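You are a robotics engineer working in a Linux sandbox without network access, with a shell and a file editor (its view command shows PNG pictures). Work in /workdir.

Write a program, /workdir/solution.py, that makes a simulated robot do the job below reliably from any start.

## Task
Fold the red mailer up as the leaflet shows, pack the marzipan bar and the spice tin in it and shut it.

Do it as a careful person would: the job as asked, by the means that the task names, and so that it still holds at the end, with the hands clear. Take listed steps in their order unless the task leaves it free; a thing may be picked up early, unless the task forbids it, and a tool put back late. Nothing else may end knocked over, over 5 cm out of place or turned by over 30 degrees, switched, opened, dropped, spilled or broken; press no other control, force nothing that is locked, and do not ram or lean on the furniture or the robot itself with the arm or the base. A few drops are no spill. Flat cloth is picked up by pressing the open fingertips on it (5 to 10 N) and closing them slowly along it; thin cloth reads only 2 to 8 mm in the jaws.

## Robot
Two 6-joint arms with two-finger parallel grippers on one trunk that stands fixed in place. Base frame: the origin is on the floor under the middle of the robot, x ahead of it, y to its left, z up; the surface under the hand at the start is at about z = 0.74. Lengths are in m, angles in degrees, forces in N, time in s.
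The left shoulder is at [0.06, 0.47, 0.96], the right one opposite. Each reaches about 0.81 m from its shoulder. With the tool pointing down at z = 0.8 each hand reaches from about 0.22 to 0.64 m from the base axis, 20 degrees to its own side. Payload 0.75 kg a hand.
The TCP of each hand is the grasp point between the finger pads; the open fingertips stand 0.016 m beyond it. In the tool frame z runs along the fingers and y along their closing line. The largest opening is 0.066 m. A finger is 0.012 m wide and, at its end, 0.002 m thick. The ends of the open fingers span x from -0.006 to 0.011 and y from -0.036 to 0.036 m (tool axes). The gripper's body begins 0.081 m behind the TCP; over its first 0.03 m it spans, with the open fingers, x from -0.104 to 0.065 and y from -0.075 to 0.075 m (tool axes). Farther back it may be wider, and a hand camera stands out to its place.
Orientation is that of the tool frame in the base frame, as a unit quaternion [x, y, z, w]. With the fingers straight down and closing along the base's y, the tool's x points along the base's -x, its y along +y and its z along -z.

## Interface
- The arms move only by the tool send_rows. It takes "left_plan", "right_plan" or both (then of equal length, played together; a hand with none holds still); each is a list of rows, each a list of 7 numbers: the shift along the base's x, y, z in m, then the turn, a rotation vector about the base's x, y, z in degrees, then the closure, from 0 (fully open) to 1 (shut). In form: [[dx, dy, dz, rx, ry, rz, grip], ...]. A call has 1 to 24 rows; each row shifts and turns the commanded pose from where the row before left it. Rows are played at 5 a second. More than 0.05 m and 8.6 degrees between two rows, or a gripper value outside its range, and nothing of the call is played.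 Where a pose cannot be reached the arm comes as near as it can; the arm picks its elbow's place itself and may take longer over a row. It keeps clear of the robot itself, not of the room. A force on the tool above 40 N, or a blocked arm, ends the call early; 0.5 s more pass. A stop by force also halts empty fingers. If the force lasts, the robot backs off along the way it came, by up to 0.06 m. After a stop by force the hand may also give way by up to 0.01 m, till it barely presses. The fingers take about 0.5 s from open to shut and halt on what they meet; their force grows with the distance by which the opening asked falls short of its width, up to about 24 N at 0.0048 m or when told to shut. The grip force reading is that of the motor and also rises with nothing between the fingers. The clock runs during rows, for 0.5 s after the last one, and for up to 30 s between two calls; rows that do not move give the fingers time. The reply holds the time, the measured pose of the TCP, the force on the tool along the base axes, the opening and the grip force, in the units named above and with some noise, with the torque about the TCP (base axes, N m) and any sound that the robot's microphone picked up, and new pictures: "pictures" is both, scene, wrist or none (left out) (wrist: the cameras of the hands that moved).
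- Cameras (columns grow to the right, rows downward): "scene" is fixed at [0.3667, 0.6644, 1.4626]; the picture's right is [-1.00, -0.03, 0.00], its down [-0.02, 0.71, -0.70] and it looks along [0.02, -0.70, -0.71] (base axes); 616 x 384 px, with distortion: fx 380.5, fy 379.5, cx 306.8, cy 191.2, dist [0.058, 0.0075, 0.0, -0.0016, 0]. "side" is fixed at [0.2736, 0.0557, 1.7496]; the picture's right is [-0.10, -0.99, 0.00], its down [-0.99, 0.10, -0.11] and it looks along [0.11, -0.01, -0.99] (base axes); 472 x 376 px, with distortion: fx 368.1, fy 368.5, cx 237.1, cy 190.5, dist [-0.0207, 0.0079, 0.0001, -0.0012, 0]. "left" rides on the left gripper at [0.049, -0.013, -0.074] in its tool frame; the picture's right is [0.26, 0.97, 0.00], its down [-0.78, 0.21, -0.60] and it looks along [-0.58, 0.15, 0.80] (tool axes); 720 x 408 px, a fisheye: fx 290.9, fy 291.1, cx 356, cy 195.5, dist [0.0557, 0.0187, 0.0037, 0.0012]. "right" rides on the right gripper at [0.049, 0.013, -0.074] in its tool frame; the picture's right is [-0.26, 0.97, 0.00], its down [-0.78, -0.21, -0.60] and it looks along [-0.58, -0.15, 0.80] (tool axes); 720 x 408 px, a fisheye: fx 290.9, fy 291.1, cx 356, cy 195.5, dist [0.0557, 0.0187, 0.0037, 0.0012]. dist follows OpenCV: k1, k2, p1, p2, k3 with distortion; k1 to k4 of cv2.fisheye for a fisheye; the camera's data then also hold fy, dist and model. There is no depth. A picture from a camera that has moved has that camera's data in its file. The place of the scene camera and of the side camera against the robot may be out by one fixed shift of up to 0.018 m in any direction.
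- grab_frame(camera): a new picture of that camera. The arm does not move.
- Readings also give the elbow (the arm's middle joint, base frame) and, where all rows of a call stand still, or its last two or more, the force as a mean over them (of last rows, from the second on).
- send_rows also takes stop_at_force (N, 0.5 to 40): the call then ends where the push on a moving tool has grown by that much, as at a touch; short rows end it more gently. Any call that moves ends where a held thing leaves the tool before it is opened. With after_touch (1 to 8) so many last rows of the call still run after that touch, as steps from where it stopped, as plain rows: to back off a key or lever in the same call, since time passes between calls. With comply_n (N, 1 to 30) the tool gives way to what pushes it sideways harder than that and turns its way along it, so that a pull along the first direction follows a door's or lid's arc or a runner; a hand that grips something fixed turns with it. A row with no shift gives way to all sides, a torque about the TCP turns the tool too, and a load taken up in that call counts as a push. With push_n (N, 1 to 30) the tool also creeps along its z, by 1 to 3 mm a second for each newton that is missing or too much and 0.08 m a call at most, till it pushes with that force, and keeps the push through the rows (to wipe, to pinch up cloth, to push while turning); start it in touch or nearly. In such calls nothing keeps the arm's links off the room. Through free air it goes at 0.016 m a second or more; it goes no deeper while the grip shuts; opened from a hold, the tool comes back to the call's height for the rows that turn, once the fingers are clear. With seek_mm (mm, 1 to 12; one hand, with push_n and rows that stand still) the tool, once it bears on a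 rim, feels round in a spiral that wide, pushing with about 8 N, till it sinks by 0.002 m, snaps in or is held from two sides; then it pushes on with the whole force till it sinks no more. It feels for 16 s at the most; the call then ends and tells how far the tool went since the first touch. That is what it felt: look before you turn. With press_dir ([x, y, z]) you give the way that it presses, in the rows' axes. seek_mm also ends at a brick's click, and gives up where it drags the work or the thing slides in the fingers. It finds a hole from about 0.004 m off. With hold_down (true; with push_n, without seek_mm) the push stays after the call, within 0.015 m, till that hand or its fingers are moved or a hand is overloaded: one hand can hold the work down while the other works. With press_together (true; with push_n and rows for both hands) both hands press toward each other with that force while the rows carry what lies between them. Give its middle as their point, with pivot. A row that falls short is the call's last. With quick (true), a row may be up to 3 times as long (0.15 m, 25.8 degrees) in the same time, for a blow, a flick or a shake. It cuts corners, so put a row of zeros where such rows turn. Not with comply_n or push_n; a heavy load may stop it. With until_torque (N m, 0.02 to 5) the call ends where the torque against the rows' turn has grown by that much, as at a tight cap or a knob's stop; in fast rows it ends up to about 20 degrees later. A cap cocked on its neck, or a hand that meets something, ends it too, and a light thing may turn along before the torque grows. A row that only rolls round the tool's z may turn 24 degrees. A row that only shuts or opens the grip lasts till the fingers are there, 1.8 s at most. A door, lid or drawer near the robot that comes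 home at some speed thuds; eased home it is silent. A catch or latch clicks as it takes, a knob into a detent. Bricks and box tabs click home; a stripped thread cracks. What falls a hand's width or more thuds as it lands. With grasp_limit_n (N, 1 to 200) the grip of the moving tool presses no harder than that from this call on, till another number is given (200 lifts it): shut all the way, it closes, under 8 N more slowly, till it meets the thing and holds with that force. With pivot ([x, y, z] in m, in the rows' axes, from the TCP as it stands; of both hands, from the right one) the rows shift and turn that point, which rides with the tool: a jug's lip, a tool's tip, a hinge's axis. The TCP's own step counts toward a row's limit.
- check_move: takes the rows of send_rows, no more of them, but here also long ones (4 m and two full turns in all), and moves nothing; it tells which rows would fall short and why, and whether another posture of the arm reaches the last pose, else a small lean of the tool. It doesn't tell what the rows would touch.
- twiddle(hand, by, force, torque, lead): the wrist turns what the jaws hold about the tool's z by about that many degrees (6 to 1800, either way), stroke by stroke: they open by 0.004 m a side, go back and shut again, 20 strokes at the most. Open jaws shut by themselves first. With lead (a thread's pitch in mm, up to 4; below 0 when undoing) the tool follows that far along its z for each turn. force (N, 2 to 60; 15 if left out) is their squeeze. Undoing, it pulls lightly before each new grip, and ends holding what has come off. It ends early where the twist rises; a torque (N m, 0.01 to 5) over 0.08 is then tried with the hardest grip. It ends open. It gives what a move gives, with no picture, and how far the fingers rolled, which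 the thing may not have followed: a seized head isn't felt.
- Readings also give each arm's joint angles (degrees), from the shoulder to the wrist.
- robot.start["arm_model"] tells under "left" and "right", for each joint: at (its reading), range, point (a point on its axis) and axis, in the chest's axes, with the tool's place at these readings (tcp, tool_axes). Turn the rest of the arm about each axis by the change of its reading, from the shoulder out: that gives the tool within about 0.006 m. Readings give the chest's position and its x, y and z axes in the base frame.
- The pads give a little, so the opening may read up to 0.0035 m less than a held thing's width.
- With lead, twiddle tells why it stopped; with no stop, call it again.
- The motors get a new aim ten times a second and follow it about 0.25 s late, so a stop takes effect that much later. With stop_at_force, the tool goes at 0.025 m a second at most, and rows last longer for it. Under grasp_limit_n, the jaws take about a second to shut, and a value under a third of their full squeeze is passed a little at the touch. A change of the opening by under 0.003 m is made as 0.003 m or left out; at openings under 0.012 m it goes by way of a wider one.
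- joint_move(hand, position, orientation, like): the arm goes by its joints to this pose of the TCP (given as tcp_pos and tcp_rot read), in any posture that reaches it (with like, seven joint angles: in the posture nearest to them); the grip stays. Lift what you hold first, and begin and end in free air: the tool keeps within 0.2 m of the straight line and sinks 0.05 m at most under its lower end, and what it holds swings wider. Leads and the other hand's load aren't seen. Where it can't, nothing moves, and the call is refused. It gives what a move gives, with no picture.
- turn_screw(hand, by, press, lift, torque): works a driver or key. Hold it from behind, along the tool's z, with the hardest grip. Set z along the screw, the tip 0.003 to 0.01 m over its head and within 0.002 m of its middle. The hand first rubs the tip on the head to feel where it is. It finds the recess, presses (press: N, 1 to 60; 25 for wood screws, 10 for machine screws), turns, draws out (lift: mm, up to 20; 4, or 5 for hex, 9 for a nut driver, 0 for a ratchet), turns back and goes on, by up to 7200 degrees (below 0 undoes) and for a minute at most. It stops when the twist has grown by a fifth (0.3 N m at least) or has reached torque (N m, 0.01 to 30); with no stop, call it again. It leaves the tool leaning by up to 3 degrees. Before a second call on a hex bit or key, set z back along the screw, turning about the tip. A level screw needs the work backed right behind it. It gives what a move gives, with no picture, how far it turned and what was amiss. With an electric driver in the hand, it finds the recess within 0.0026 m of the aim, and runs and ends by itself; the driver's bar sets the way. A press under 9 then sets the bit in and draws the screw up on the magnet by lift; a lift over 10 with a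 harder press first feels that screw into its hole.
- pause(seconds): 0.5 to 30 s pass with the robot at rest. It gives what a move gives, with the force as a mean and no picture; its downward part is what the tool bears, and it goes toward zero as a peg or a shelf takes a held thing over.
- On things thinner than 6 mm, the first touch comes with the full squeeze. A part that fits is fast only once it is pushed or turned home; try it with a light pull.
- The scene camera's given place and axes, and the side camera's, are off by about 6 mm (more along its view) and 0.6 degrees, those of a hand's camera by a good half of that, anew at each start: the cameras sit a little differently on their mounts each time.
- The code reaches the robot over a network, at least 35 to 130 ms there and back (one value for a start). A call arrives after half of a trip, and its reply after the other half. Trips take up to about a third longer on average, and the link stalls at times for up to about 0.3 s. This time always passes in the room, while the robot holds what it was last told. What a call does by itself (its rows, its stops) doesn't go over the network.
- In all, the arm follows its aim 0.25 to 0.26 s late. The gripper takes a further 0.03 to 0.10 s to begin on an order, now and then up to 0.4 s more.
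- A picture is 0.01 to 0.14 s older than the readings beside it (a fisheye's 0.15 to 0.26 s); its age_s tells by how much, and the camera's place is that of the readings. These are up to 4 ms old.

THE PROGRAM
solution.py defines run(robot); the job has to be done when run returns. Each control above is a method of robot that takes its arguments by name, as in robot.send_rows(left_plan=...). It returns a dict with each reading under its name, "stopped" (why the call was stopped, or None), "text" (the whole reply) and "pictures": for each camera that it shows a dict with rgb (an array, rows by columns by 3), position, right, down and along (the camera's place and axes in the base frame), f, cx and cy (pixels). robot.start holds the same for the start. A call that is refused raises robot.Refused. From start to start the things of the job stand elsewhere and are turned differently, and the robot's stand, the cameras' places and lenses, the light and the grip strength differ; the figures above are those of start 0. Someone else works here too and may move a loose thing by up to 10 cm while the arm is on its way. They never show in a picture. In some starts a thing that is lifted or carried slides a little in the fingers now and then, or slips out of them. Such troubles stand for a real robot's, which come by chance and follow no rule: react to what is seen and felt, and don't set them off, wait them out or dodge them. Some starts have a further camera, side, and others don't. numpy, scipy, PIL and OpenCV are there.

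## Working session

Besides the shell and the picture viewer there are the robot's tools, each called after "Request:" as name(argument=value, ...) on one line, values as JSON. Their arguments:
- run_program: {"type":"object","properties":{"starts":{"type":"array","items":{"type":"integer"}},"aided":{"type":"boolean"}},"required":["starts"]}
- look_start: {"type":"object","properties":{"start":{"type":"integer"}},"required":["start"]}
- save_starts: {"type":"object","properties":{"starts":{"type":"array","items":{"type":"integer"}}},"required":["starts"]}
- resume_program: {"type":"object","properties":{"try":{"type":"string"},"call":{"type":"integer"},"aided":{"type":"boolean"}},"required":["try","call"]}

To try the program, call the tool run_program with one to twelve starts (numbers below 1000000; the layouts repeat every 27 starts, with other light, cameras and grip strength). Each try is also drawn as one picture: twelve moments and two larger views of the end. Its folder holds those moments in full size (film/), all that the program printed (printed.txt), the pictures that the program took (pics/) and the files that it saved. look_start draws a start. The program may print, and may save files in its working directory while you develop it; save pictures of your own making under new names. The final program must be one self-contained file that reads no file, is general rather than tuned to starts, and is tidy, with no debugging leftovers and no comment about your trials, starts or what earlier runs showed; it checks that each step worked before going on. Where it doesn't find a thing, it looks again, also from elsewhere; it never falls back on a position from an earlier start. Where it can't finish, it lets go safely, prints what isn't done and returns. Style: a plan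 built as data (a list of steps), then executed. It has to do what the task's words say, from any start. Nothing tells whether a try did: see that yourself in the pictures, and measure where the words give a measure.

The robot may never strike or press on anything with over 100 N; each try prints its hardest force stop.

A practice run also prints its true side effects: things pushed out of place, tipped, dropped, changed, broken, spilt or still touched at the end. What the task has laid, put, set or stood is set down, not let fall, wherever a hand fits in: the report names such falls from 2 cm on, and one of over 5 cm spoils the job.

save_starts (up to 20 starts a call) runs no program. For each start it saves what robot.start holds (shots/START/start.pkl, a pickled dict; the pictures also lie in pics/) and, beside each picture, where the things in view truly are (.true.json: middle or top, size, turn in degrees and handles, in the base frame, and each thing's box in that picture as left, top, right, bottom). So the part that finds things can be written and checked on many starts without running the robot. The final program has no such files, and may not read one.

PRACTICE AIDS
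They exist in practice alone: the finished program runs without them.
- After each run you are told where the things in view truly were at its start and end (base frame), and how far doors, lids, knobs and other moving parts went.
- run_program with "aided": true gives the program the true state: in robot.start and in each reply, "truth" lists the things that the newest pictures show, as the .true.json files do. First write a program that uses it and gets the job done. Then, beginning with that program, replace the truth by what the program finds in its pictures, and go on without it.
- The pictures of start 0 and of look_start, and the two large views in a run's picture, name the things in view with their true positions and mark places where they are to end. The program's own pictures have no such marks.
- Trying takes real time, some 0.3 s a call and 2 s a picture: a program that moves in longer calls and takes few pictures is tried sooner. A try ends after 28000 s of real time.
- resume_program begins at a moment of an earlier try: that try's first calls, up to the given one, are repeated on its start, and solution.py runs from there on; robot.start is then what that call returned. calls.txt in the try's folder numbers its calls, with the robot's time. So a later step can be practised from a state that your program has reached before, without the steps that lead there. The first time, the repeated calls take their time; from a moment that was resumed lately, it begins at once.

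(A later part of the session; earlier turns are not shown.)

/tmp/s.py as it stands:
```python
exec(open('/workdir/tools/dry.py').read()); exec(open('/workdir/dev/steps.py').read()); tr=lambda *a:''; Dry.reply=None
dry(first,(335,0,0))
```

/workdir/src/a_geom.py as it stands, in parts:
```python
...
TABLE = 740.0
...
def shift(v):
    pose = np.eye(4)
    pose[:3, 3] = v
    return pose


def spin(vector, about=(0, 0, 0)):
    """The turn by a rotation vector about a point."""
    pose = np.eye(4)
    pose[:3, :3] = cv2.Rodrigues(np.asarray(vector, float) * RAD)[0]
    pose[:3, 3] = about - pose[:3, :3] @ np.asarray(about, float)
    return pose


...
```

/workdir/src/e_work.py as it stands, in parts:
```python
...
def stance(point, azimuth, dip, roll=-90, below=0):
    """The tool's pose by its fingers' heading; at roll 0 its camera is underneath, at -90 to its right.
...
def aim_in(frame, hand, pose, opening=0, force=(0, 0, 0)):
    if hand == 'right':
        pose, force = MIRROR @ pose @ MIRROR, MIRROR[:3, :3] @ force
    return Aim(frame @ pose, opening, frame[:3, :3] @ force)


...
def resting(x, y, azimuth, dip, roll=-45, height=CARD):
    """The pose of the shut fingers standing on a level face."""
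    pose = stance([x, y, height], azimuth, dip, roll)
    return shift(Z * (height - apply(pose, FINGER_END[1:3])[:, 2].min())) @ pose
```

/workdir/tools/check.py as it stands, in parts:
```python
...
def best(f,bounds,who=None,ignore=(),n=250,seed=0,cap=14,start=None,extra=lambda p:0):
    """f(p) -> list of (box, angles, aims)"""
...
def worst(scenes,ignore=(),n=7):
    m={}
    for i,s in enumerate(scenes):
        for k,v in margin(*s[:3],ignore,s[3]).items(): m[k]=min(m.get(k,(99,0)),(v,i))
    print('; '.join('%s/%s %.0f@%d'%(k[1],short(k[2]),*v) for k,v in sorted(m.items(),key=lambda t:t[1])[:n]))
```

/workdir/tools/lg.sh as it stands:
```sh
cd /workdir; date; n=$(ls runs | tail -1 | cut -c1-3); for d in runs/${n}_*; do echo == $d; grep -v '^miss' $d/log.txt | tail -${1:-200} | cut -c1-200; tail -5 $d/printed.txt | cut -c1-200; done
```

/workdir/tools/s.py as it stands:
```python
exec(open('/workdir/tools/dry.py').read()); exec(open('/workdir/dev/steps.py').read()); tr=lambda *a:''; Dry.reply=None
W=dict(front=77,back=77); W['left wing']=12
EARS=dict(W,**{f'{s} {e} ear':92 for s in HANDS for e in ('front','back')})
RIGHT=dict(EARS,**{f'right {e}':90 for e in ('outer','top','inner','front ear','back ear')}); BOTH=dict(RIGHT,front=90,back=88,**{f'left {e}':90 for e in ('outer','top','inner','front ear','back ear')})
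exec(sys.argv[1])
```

```bash
cd /workdir && bash tools/lg.sh
```

```text
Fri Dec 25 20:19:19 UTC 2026
== runs/030_start5
tipped r tip [-98.0 21.2 23.7] miss [-0.1 0.8 -0.2] F [0 0 -6] L [0 0 0] (467,3,755 y14 t14) F=-0.0 B=66.6 Lfe=0.0 Rfe=0.1
in r tip [-80.1 20.5 22.1] miss [-0.2 0.2 -0.8] F [-6 -10 4] L [0 0 0] (467,3,755 y14 t14) F=-0.0 B=66.5 Lfe=0.0 Rfe=0.1
rested r tip [-79.1 21.2 22.4] miss [0.8 0.8 -0.5] F [-3 -6 4] L [0 0 0] (467,4,747 y14 t6) F=-0.0 B=66.0 Lfe=0.0 Rfe=0.1
held r tip [-79.2 20.6 20.8] miss [0.7 0.3 -2.1] F [-2 -3 1] L [0 0 0] (467,3,741 y14 t0) F=12.4 B=66.0 Lfe=0.0 Rfe=0.1
20 r tip [-113.2 16.7 11.3] miss [-5.0 -1.2 -7.9] F [4 13 -12] L [0 0 4] (469,3,741 y15 t0) F=12.4 B=66.0 Lfe=0.0 Rfe=0.1
45 r tip [-96.4 22.3 39.8] miss [-1.9 4.5 2.3] F [-4 -1 -10] L [3 -1 4] (469,4,741 y15 t0) F=43.2 B=66.0 Lfe=0.0 Rfe=0.1
70 r tip [-77.1 22.3 52.8] miss [-1.3 4.3 2.7] F [-9 -12 3] L [4 -2 1] (469,4,741 y15 t0) F=65.5 B=66.0 Lfe=0.0 Rfe=0.1
95 r tip [-53.7 19.2 54.4] miss [-0.1 1.3 0.7] F [-9 -7 4] L [2 -3 0] (469,4,741 y15 t0) F=89.7 B=66.0 Lfe=0.0 Rfe=0.1
120 r tip [-28.3 9.6 44.5] miss [3.8 -8.5 -3.1] F [-11 -15 4] L [2 0 1] (469,4,741 y15 t0) F=119.9 B=66.0 Lfe=0.0 Rfe=0.1
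140 r tip [-16.4 15.7 37.9] miss [1.4 -2.2 1.7] F [-10 -16 6] L [2 1 0] (469,4,741 y15 t0) F=135.2 B=66.0 Lfe=-1.1 Rfe=-1.0
147 r tip [-12.1 15.9 34.0] miss [1.8 -1.9 2.7] F [-13 -20 10] L [3 2 -2] (469,4,741 y15 t0) F=141.3 B=66.0 Lfe=-11.5 Rfe=-11.5
top r tip [-11.0 16.0 32.7] miss [2.8 -1.8 1.6] F [-8 -13 9] L [2 2 -2] (470,4,741 y15 t0) F=142.9 B=66.0 Lfe=-17.2 Rfe=-17.2
rest r tip [-98.7 24.0 96.8] miss [1.6 1.2 -1.1] F [6 13 -6] L [0 0 0] (470,4,741 y15 t0) F=77.9 B=66.0 Lfe=-3.6 Rfe=-3.6
WATCH walls [53, 65] [468.8 1.4 740.0 -0.0 0.0 14.9] {'front': 79, 'back': 66, 'left front ear': -4, 'left back ear': -5, 'left wing': 14, 'right front ear': -3, 'right back ear': -5} (470,4,742 y15 t
KEPT walls call 146 t 244.4
drag l tip [-18.5 143.3 5.3] miss [2.8 2.5 1.1] F [6 1 -2] L [1 -7 0] (424,2,741 y4 t0) 
drag r tip [-88.7 -116.4 5.3] miss [0.5 -2.0 1.0] F [8 0 1] L [1 5 0] (424,2,741 y4 t0) 
WATCH C [57, 32] [421.2 1.4 740.0 -0.0 0.0 2.8] {'front': 79, 'back': 65, 'left front ear': -4, 'left back ear': -5, 'left wing': 14, 'right front ear': -3, 'right back ear': -5} (424,3,742 y4 t0) Lbe
KEPT C call 157 t 261.8
right back ear25 r tip [48.8 -128.2 26.6] miss [-2.9 2.5 -0.2] F [12 4 -9] L [2 3 0] (424,2,741 y4 t0) F=77.5 B=65.7 Rfe=-3.6 Rbe=43.2
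right back ear55 r tip [36.5 -118.2 33.5] miss [-0.1 1.0 1.2] F [12 4 -8] L [1 2 0] (424,2,741 y4 t0) F=77.5 B=67.1 Rfe=-3.6 Rbe=63.3
right back ear90 r tip [30.7 -97.0 37.1] miss [-0.3 0.9 -0.0] F [11 4 -9] L [1 2 0] (424,2,741 y4 t0) F=77.5 B=67.1 Rfe=-3.6 Rbe=91.1
right back ear120 r tip [36.0 -77.8 37.9] miss [-0.2 0.7 1.1] F [-8 -6 5] L [1 2 -1] (424,2,741 y4 t0) F=77.5 B=67.1 Rfe=-3.6 Rbe=121.0
right back ear145 r tip [44.9 -63.8 32.2] miss [-2.0 1.7 -0.4] F [-8 -6 5] L [1 1 0] (424,2,741 y4 t0) F=77.5 B=65.3 Rfe=-3.6 Rbe=146.6
right back ear165 r tip [56.4 -57.5 26.0] miss [-1.7 1.5 -0.8] F [-8 -6 5] L [1 1 0] (424,2,741 y4 t0) F=77.5 B=63.4 Rfe=-3.6 Rbe=166.6
top r tip [58.7 -57.1 27.9] miss [0.5 2.0 1.2] F [3 3 -7] L [-1 -1 1] (424,2,741 y4 t0) F=77.5 B=63.4 Rfe=-3.6 Rbe=168.8
rest r tip [35.0 -137.7 78.4] miss [1.4 -0.7 0.2] F [11 6 -7] L [0 0 0] (424,2,741 y4 t0) F=77.5 B=63.4 Rfe=-3.6 Rbe=88.9
right front ear25 r tip [-47.7 -130.1 24.3] miss [-2.1 0.5 -0.5] F [-9 -4 4] L [1 0 0] (424,2,741 y4 t0) F=91.2 B=63.4 Rfe=19.4 Rbe=88.9
right front ear55 r tip [-28.7 -120.1 26.9] miss [1.0 -0.9 0.2] F [-9 -5 5] L [0 0 1] (424,2,741 y4 t0) F=89.7 B=63.4 Rfe=53.3 Rbe=88.9
right front ear90 r tip [-22.0 -98.2 29.7] miss [1.2 -0.3 -0.3] F [-8 -6 4] L [-1 1 1] (424,2,741 y4 t0) F=82.3 B=63.4 Rfe=89.7 Rbe=88.9
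right front ear120 r tip [-28.5 -79.2 30.6] miss [-0.2 -0.7 -0.3] F [-7 -6 4] L [-1 1 1] (424,2,741 y4 t0) F=70.1 B=63.4 Rfe=123.6 Rbe=88.9
right front ear145 r tip [-40.4 -64.5 29.8] miss [-0.8 1.1 0.4] F [-7 -6 5] L [-1 1 1] (424,2,741 y4 t0) F=65.9 B=63.4 Rfe=152.8 Rbe=88.9
right front ear165 r tip [-51.9 -57.9 27.2] miss [0.1 1.1 0.8] F [-7 -6 5] L [-1 0 1] (424,2,741 y4 t0) F=63.8 B=63.4 Rfe=172.0 Rbe=88.9
top r tip [-54.0 -59.4 25.2] miss [-2.0 -0.4 -1.2] F [4 2 3] L [0 1 1] (424,2,741 y4 t0) F=57.9 B=63.4 Rfe=172.0 Rbe=88.9
rest r tip [-24.5 -137.0 72.0] miss [0.9 0.0 0.4] F [9 6 -7] L [0 0 0] (424,2,741 y3 t0) F=61.2 B=63.4 Rfe=91.8 Rbe=88.9
WATCH earsright [56, 67] [423.8 0.5 740.0 -0.0 0.0 3.3] {'front': 79, 'back': 66, 'left front ear': -4, 'left back ear': -4, 'left wing': 14, 'right front ear': 92, 'right back ear': 89} (425,2,741 y4
KEPT earsright call 193 t 314.1
left back ear25 l tip [49.5 129.1 26.0] miss [-2.0 -1.6 -0.7] F [12 -3 -10] L [1 -2 0] (426,3,741 y3 t0) F=61.3 B=66.3 Lfe=-3.5 Lbe=38.2
left back ear55 l tip [36.4 119.1 32.8] miss [0.0 -0.1 0.6] F [11 -4 -8] L [1 -3 0] (426,3,741 y3 t0) F=61.3 B=67.4 Lfe=-3.5 Lbe=58.7
left back ear90 l tip [29.9 97.1 37.6] miss [-0.9 -0.8 0.6] F [10 -4 -8] L [1 -2 0] (426,3,741 y3 t0) F=61.3 B=67.4 Lfe=-3.5 Lbe=88.7
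left back ear120 l tip [35.3 77.4 36.3] miss [-0.7 -1.1 -0.3] F [-8 5 5] L [2 -2 0] (426,3,741 y3 t0) F=61.3 B=67.4 Lfe=-3.5 Lbe=121.7
left back ear145 l tip [45.0 64.2 32.2] miss [-1.6 -1.3 -0.3] F [-7 6 6] L [2 -2 0] (426,3,741 y3 t0) F=61.3 B=63.1 Lfe=-3.5 Lbe=147.5
left back ear165 l tip [57.0 57.7 27.3] miss [-1.0 -1.4 0.5] F [-8 5 6] L [2 -1 0] (426,3,741 y3 t0) F=61.3 B=61.5 Lfe=-3.5 Lbe=169.1
top l tip [58.3 57.9 27.1] miss [0.4 -1.1 0.4] F [-6 4 5] L [0 1 1] (426,3,741 y3 t0) F=61.3 B=61.5 Lfe=-3.5 Lbe=171.1
rest l tip [34.5 137.4 77.3] miss [1.2 0.4 -0.8] F [10 -5 -6] L [0 0 0] (426,3,741 y3 t0) F=61.3 B=61.4 Lfe=-3.5 Lbe=90.3
left front ear25 l tip [-48.3 128.1 24.4] miss [-2.5 -2.5 -0.4] F [-6 5 4] L [1 -5 -2] (427,0,741 y5 t0) F=65.5 B=62.2 Lfe=36.7 Lbe=90.2
left front ear55 l tip [-33.2 116.5 26.3] miss [-3.3 -2.7 -0.4] F [-8 4 6] L [3 -4 -2] (427,0,741 y5 t0) F=71.6 B=62.2 Lfe=57.1 Lbe=90.2
left front ear90 l tip [-21.9 98.2 30.2] miss [1.4 0.3 0.1] F [-7 5 4] L [1 -3 -1] (427,0,741 y5 t0) F=72.2 B=62.2 Lfe=84.6 Lbe=90.2
left front ear120 l tip [-28.4 78.3 31.5] miss [-0.0 -0.2 0.5] F [-8 5 4] L [0 -2 1] (427,0,741 y5 t0) F=72.1 B=62.2 Lfe=114.3 Lbe=90.2
left front ear145 l tip [-38.0 65.9 29.6] miss [1.8 0.4 0.1] F [-7 6 5] L [-1 -1 1] (427,0,741 y5 t0) F=67.5 B=62.2 Lfe=139.7 Lbe=90.2
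left front ear165 l tip [-52.1 57.9 26.8] miss [0.0 -1.2 0.5] F [-6 6 5] L [-1 0 1] (427,0,741 y5 t0) F=63.9 B=62.2 Lfe=165.9 Lbe=90.2
top l tip [-55.0 59.9 25.2] miss [-2.9 0.8 -1.1] F [3 -2 2] L [0 -2 1] (427,0,741 y5 t0) F=63.6 B=62.2 Lfe=170.8 Lbe=90.2
rest l tip [-25.6 136.6 71.8] miss [-0.1 -0.4 0.0] F [7 -5 -8] L [0 0 0] (427,0,741 y5 t0) F=63.5 B=62.2 Lfe=89.0 Lbe=90.2
WATCH earsleft [66, 65] [426.9 -0.5 740.0 -0.0 0.0 4.5] {'front': 79, 'back': 66, 'left front ear': 89, 'left back ear': 90, 'left wing': 14, 'right front ear': 92, 'right back ear': 89} (428,1,741 y5
KEPT earsleft call 229 t 366.9
tipped r tip [-8.3 -235.3 7.0] miss [1.7 0.7 2.5] F [-9 -4 12] L [0 0 0] (429,1,754 y5 t13) B=62.2 Ro=0.1 Rt=0.5 Ri=-0.0 Rfe=91.6 Rbe=88.7
in r tip [-7.6 -225.0 5.1] miss [2.4 -3.0 1.6] F [-8 -5 11] L [0 0 0] (430,2,754 y5 t13) B=62.2 Ro=0.0 Rt=0.4 Ri=-0.0 Rfe=91.6 Rbe=88.7
rested r tip [-7.0 -223.5 5.1] miss [3.0 -1.5 1.6] F [-4 -4 9] L [0 0 0] (430,3,754 y5 t12) F=63.5 B=62.1 Ro=0.1 Rt=0.4 Ri=-0.0 Rfe=91.6
held r tip [-6.7 -223.2 5.0] miss [3.3 -1.2 1.5] F [-4 -2 7] L [0 0 0] (429,5,741 y5 t0) F=63.9 B=62.5 Ro=3.4 Rt=1.5 Ri=1.2 Rfe=91.6 Rbe=88.7
under r tip [-7.5 -223.1 9.1] miss [2.5 -8.1 -2.9] F [8 -2 -9] L [0 3 1] (429,5,741 y5 t0) F=63.9 B=62.5 Ro=4.0 Rt=2.6 Ri=2.3 Rfe=91.6 Rbe=88.7
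12 28 r tip [-10.0 -202.5 44.6] miss [-0.0 0.5 -0.2] F [3 -3 -6] L [0 4 0] (429,5,741 y5 t0) F=63.9 B=62.5 Ro=2.0 Rt=28.8 Ri=17.3 Rfe=91.6 Rbe=88.7
28 40 r tip [-11.8 -174.2 72.4] miss [-1.8 2.6 -1.4] F [-2 -3 -8] L [-2 0 3] (430,5,741 y5 t0) F=63.9 B=62.5 Ro=22.2 Rt=33.9 Ri=12.9 Rfe=91.6 Rbe=88.7
44 52 r tip [-8.7 -142.9 92.8] miss [1.3 1.8 1.2] F [0 -2 -6] L [-2 -1 2] (430,5,741 y5 t0) F=63.9 B=62.5 Ro=45.1 Rt=32.7 Ri=12.2 Rfe=91.6 Rbe=88.7
52 62 r tip [-10.2 -123.7 95.1] miss [-0.2 0.6 -0.3] F [-8 -6 4] L [-2 -1 3] (430,5,741 y5 t0) F=63.9 B=62.5 Ro=58.6 Rt=30.2 Ri=10.9 Rfe=91.6 Rbe=88.7
(52, 62) r tip [-10.4 -137.2 62.1] miss [-0.4 0.1 -0.9] F [-8 -3 6] L [-1 0 3] (430,5,741 y5 t0) F=63.9 B=62.5 Ro=61.9 Rt=25.0 Ri=8.6 Rfe=91.6 Rbe=88.7
(62, 80) r tip [-9.4 -109.1 68.6] miss [0.6 0.6 1.0] F [1 -2 -7] L [-2 -1 2] (430,5,741 y5 t0) F=63.9 B=62.5 Ro=81.4 Rt=25.0 Ri=8.5 Rfe=91.6 Rbe=88.7
(76, 88) r tip [-9.2 -88.3 67.7] miss [0.8 1.3 1.6] F [1 -1 -3] L [-3 -2 0] (430,5,741 y5 t0) F=64.0 B=62.5 Ro=97.9 Rt=30.9 Ri=10.6 Rfe=108.4 Rbe=107.6
(88, 96) r tip [-9.0 -78.5 57.8] miss [1.0 -2.5 -0.7] F [-9 -11 7] L [-2 -1 0] (430,5,741 y5 t0) F=63.8 B=63.1 Ro=103.0 Rt=56.7 Ri=18.5 Rfe=127.3 Rbe=122.1
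(90, 120) r tip [-5.9 -70.9 54.5] miss [4.1 5.2 12.9] F [-9 -13 18] L [-1 0 -7] (430,5,741 y5 t0) F=63.2 B=63.2 Ro=103.7 Rt=51.1 Ri=39.0 Rfe=128.8 Rbe=122.4
   TEXT stops so far: 1, the hardest at 42 N
   TEXT stopped in row 3 (right hand): the force on the tool passed its limit at 42 N (the readings are from after the stop); the commanded pose is now the measured one
    self.send({hand: own[first:first + rows] for hand, own in stations.items()})
    ~~~~~~~~~^^^^^^^^^^^^^^^^^^^^^^^^^^^^^^^^^^^^^^^^^^^^^^^^^^^^^^^^^^^^^^^^^^^
  File "solution.py", line 560, in send
    raise Trouble(f"a move was stopped ({self.reply['stopped']})")
<run_path>.Trouble: a move was stopped (stopped in row 3 (right hand): the force on the tool passed its limit at 42 N (the readings are from after the stop); the commanded pose is now the measured one
```

```bash
cd /workdir
cat > /tmp/o.py <<'E'
A=dict(EARS,front=64,back=64); A2=dict(A,**{'right top':84,'right inner':60})
for b in ((412,0,0),(428,0,5)):
    B=shift([b[0],b[1],TABLE])@spin(Z*b[2])
    f=lambda p:[(B,A2,{'left':aim_in(B,'left',resting(p[0],-110,*p[1:])),'right':aim_in(B,'right',stance([-15,126,34],-90,50,-90))},'left')]
    best(f,[(-10,10),(-100,-50),(45,75),(-180,180)],n=200,ignore=(('tip','right outer'),('fin','right outer')))
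    for p in ((0,-80,55,-65),(0,-80,55,-115),(0,-75,55,-150)): worst(f(p),(('tip','right outer'),('fin','right outer')),4)
E
python3 tools/s.py "$(cat /tmp/o.py)"
```

```text
[2, -83, 55, 180] -1.7 1.7 (0, ('l', 'fing+', 'right front ear'))
fing-/Rfrea -1@0; fing+/Rbaea 1@0; fing-/Rbaea 3@0; fing+/Rfrea 3@0
fing-/Rbaea -1@0; fing+/Rfrea -1@0; d405/lid -1@0; / 3@0
fing+/Rfrea -1@0; rail/front 1@0; fing-/Rbaea 4@0; fing-/Rin 6@0
[1, -87, 51, 180] -1.9 1.4 (0, ('l', 'fing-', 'right back ear'))
fing-/Rfrea -1@0; fing+/Rbaea 1@0; joints/ 2@0; fing-/Rbaea 3@0
fing-/Rbaea -1@0; fing+/Rfrea -1@0; d405/lid -1@0; / 3@0
fing+/Rfrea -1@0; rail/front 1@0; fing-/Rbaea 4@0; fing-/Rin 6@0
```

```bash
cd /workdir && wc -l src/*.py dev/*.py tools/* && cat src/a_geom.py src/b_card.py
```

```text
   131 src/a_geom.py
    77 src/b_card.py
   225 src/c_track.py
   191 src/d_rig.py
    31 src/e_work.py
    43 dev/blank.py
    30 dev/cam.py
    72 dev/dbg.py
    12 dev/e1.py
    15 dev/e2.py
    15 dev/e3.py
    10 dev/e4.py
    17 dev/e5.py
    29 dev/e6.py
    21 dev/e7.py
    34 dev/kin.py
    54 dev/lib0.py
     1 dev/st.py
     3 dev/state.py
   183 dev/steps.py
    28 dev/tips.py
    31 dev/x1.py
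    18 dev/x2.py
    50 dev/x3.py
     3 dev/x4.py
    28 dev/x5.py
    16 dev/x6.py
    86 tools/check.py
     4 tools/common.py
     1 tools/d.sh
    42 tools/dry.py
    20 tools/env.py
    11 tools/f.py
     6 tools/h.py
     1 tools/lg.sh
     8 tools/load.py
     1 tools/mk.sh
     9 tools/q.py
     5 tools/s.py
    11 tools/st.py
    10 tools/state.py
     7 tools/tips.py
    17 tools/v.sh
  1607 total
import cv2
import numpy as np
from scipy.ndimage import map_coordinates
from scipy.optimize import least_squares
from scipy.spatial.transform import Rotation

# Lengths are in mm and angles in degrees; a pose is a 4 x 4 matrix.
HANDS = ('left', 'right')
TABLE = 740.0
X, Y, Z = np.eye(3)
RAD = np.pi / 180


def sin(a):
    return np.sin(np.radians(a))


def cos(a):
    return np.cos(np.radians(a))


def unit(v):
    v = np.asarray(v, float)
    return v / (np.linalg.norm(v, axis=-1, keepdims=True) + 1e-12)


def shift(v):
    pose = np.eye(4)
    pose[:3, 3] = v
    return pose


def spin(vector, about=(0, 0, 0)):
    """The turn by a rotation vector about a point."""
    pose = np.eye(4)
    pose[:3, :3] = cv2.Rodrigues(np.asarray(vector, float) * RAD)[0]
    pose[:3, 3] = about - pose[:3, :3] @ np.asarray(about, float)
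    return pose


def rotation_vector(matrix):
    return Rotation.from_matrix(matrix[:3, :3]).as_rotvec(degrees=True)


def apply(pose, points):
    return np.asarray(points, float) @ pose[:3, :3].T + pose[:3, 3]


def inverse(pose):
    result = np.eye(4)
    result[:3, :3] = pose[:3, :3].T
    result[:3, 3] = -pose[:3, :3].T @ pose[:3, 3]
    return result


def blend(a, b, share):
    pose = spin(rotation_vector(b @ inverse(a)) * share) @ a
    pose[:3, 3] = a[:3, 3] + (b[:3, 3] - a[:3, 3]) * share
    return pose


# ---------------------------------------------------------------- arms

SHOULDER = {'left': np.array([60.0, 470, 960]), 'right': np.array([60.0, -470, 960])}
UPPER_ARM, FOREARM, WRIST = 305.9, 300.0, 199.7


def forward(hand, q, longer=(0, 0)):
    """The tool's pose at joint angles q, the joints' axes and points on them."""
    waist = spin(Z * q[0])
    upper = waist @ spin(Y * (q[1] - 90))
    fore = upper @ spin(Y * q[2])
    rolled = fore @ spin(X * q[3])
    bent = rolled @ spin(Y * q[4])
    elbow = SHOULDER[hand] + upper[:3, 0] * (UPPER_ARM + longer[0])
    wrist = elbow + fore[:3, 0] * (FOREARM + longer[1])
    pose = bent @ spin(X * q[5]) @ spin(Y * 90)
    pose[:3, 3] = wrist + bent[:3, 0] * WRIST
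    axes = np.array([Z, waist[:3, 1], waist[:3, 1], fore[:3, 0], rolled[:3, 1], bent[:3, 0]])
    return pose, axes, np.array([SHOULDER[hand], SHOULDER[hand], elbow, wrist, wrist, wrist])


def backward(hand, pose, longer=(0, 0)):
    """The joint angles that put the tool at this pose."""
    a, b = UPPER_ARM + longer[0], FOREARM + longer[1]
    w = pose[:3, 3] - WRIST * pose[:3, 2] - SHOULDER[hand]
    d = min(np.linalg.norm(w), a + b - 0.1)
    waist = np.arctan2(w[1], w[0]) / RAD
    rise = (np.arctan2(w[2], np.hypot(w[0], w[1])) + np.arccos((a * a + d * d - b * b) / (2 * a * d))) / RAD
    elbow = 180 - np.arccos((a * a + b * b - d * d) / (2 * a * b)) / RAD
    local = inverse(spin(Z * waist) @ spin(Y * (elbow - rise))) @ pose
    bend = np.arccos(np.clip(local[0, 2], -1, 1)) / RAD
    roll = np.arctan2(local[1, 2], -local[2, 2]) / RAD
    local = inverse(spin(X * roll) @ spin(Y * bend)) @ local
    return np.array([waist, 90 - rise, elbow, roll, bend, np.arctan2(local[2, 1], local[1, 1]) / RAD])


def read_pose(reply, hand):
    pose = shift(np.array(reply[hand + '_tcp_pos']) * 1000)
    pose[:3, :3] = Rotation.from_quat(reply[hand + '_tcp_rot']).as_matrix()
    return pose


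# ---------------------------------------------------------------- cameras

def camera_pose(picture):
    pose = shift(np.array(picture['position']) * 1000)
    pose[:3, :3] = Rotation.from_matrix(np.c_[picture['right'], picture['down'], picture['along']]).as_matrix()
    return pose


def to_pixels(picture, points):
    """Where points, given in a fisheye camera's own axes, lie in its picture."""
    k = picture['dist']
    r = np.hypot(points[..., 0], points[..., 1]) + 1e-9
    t = np.arctan2(r, points[..., 2])
    s = t * (1 + t**2 * (k[0] + t**2 * (k[1] + t**2 * (k[2] + t**2 * k[3])))) / r
    return points[..., :2] * s[..., None] * [picture['f'], picture['fy']] + [picture['cx'], picture['cy']]


def to_rays(picture, pixels):
    k = picture['dist']
    p = (np.asarray(pixels, float) - [picture['cx'], picture['cy']]) / [picture['f'], picture['fy']]
    t = r = np.linalg.norm(p, axis=-1, keepdims=True) + 1e-9
    for _ in range(10):
        t = r / (1 + t**2 * (k[0] + t**2 * (k[1] + t**2 * (k[2] + t**2 * k[3]))))
    return np.concatenate([p / r * np.sin(t), np.cos(t)], -1)


def sample(image, pixels):
    return map_coordinates(image, [pixels[..., 1], pixels[..., 0]], order=1, mode='nearest')


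# ---------------------------------------------------------------- the mailer's blank
# Its own axes: x from the floor's middle toward the lid, y to the left, z up from the table.

CARD = 2.8


def mirrored(half):
    return half + [(x, -y) for x, y in half[::-1]]


def describe_blank():
    """For each panel: its parent, its crease (a point, and the axis it folds up about) and its outline."""
    panels = {
        'floor': (None, None, None, mirrored([(-56.5, 98.3), (56.5, 98.3)])),
        'front': ('floor', (-56.5, 0), Y, mirrored([(-119.1, 94.5), (-56.5, 94.5)])),
        'back': ('floor', (56.5, 0), -Y, mirrored([(56.5, 94.5), (119.7, 94.5)])),
        'lid': ('back', (119.7, 0), -Y, mirrored([(119.7, 87.5), (229, 87.5)])),
        'tuck': ('lid', (229, 0), -Y,
                 mirrored([(229, 80), (268, 80), (275.3, 78.3), (281.2, 73.5), (284.6, 67), (285.6, 60)])),
    }
    ear = [(61, 95), (117.7, 95), (115.8, 121.2), (102.4, 145.6), (64.5, 145.6), (61, 142)]
    wing = [(122.7, 87), (129.8, 103.9), (144.8, 121.5), (171, 139.2), (204.7, 139.2), (222.5, 87)]
    for side, s in zip(HANDS, (1, -1)):
        for name, parent, crease, outline in (
                ('front ear', 'front', 95, [(-x, y) for x, y in ear]),
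                ('back ear', 'back', 95, ear),
                ('outer', 'floor', 98.3, [(-58.2, 98.3), (58.2, 98.3), (58.2, 161.3), (-58.2, 161.3)]),
                ('top', side + ' outer', 161.3, [(-54.2, 161.3), (54.2, 161.3), (54, 168), (-54, 168)]),
                ('inner', side + ' top', 168, [(-54, 168), (54, 168), (51.1, 228.1), (-51.1, 228.1)]),
                ('wing', 'lid', 87, wing)):
            panels[f'{side} {name}'] = (parent, (0, s * crease), s * X, [(x, s * y) for x, y in outline])
    return panels


class Panel:
    def __init__(self, name, parent, crease, axis, outline):
        self.name, self.parent, self.axis = name, parent, axis
        self.crease = crease and np.array([*crease, CARD / 2])
        corners = np.array(outline, float)
        sides = np.roll(corners, -1, 0) - corners
        normals = unit(sides[:, ::-1] * [1, -1])
        normals *= np.sign(((corners - corners.mean(0)) * normals).sum(1))[:, None]
        self.corners = corners
        self.normals = np.vstack([np.c_[normals, 0 * normals[:, 0]], Z, -Z])
        self.limits = np.r_[(corners * normals).sum(1), CARD, 0]
        rim = []
        for corner, side, normal in zip(corners, sides, self.normals):
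            count = int(np.linalg.norm(side) / 4)
            rim += [[*(corner + side * (i + 0.5) / count), 0, *normal] for i in range(count)]
        rim = np.array(rim)
        plain = {'front': (rim[:, 0] > -100) | (abs(rim[:, 1]) > 12)}.get(name, rim[:, 0] < np.inf)
        if name.endswith('inner'):
            plain = (abs(rim[:, 1]) < 228) | (abs(abs(rim[:, 0]) - 30) > 12)
        self.rim, self.outward = rim[plain, :3], rim[plain, 3:]

    def entry(self, origin, rays):
        """How far along each ray it enters the panel, or infinity; all in the flat blank's axes."""
        rate = rays @ self.normals.T
        reach = (self.limits - self.normals @ origin) / np.where(abs(rate) < 1e-9, 1e-9, rate)
        enters = np.where(rate < -1e-9, reach, 0).max(1)
        leaves = np.where(rate < -1e-9, np.inf, reach).min(1)
        return np.where(enters < leaves, enters, np.inf)


PANELS = {name: Panel(name, *data) for name, data in describe_blank().items()}
CREASES = list(PANELS)[1:]


def fold_up(angles):
    """The pose of each panel, in the mailer's axes, at these crease angles."""
    poses = {'floor': np.eye(4)}
    for name in CREASES:
        panel = PANELS[name]
        poses[name] = poses[panel.parent] @ spin(panel.axis * angles.get(name, 0), panel.crease)
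    return poses
```

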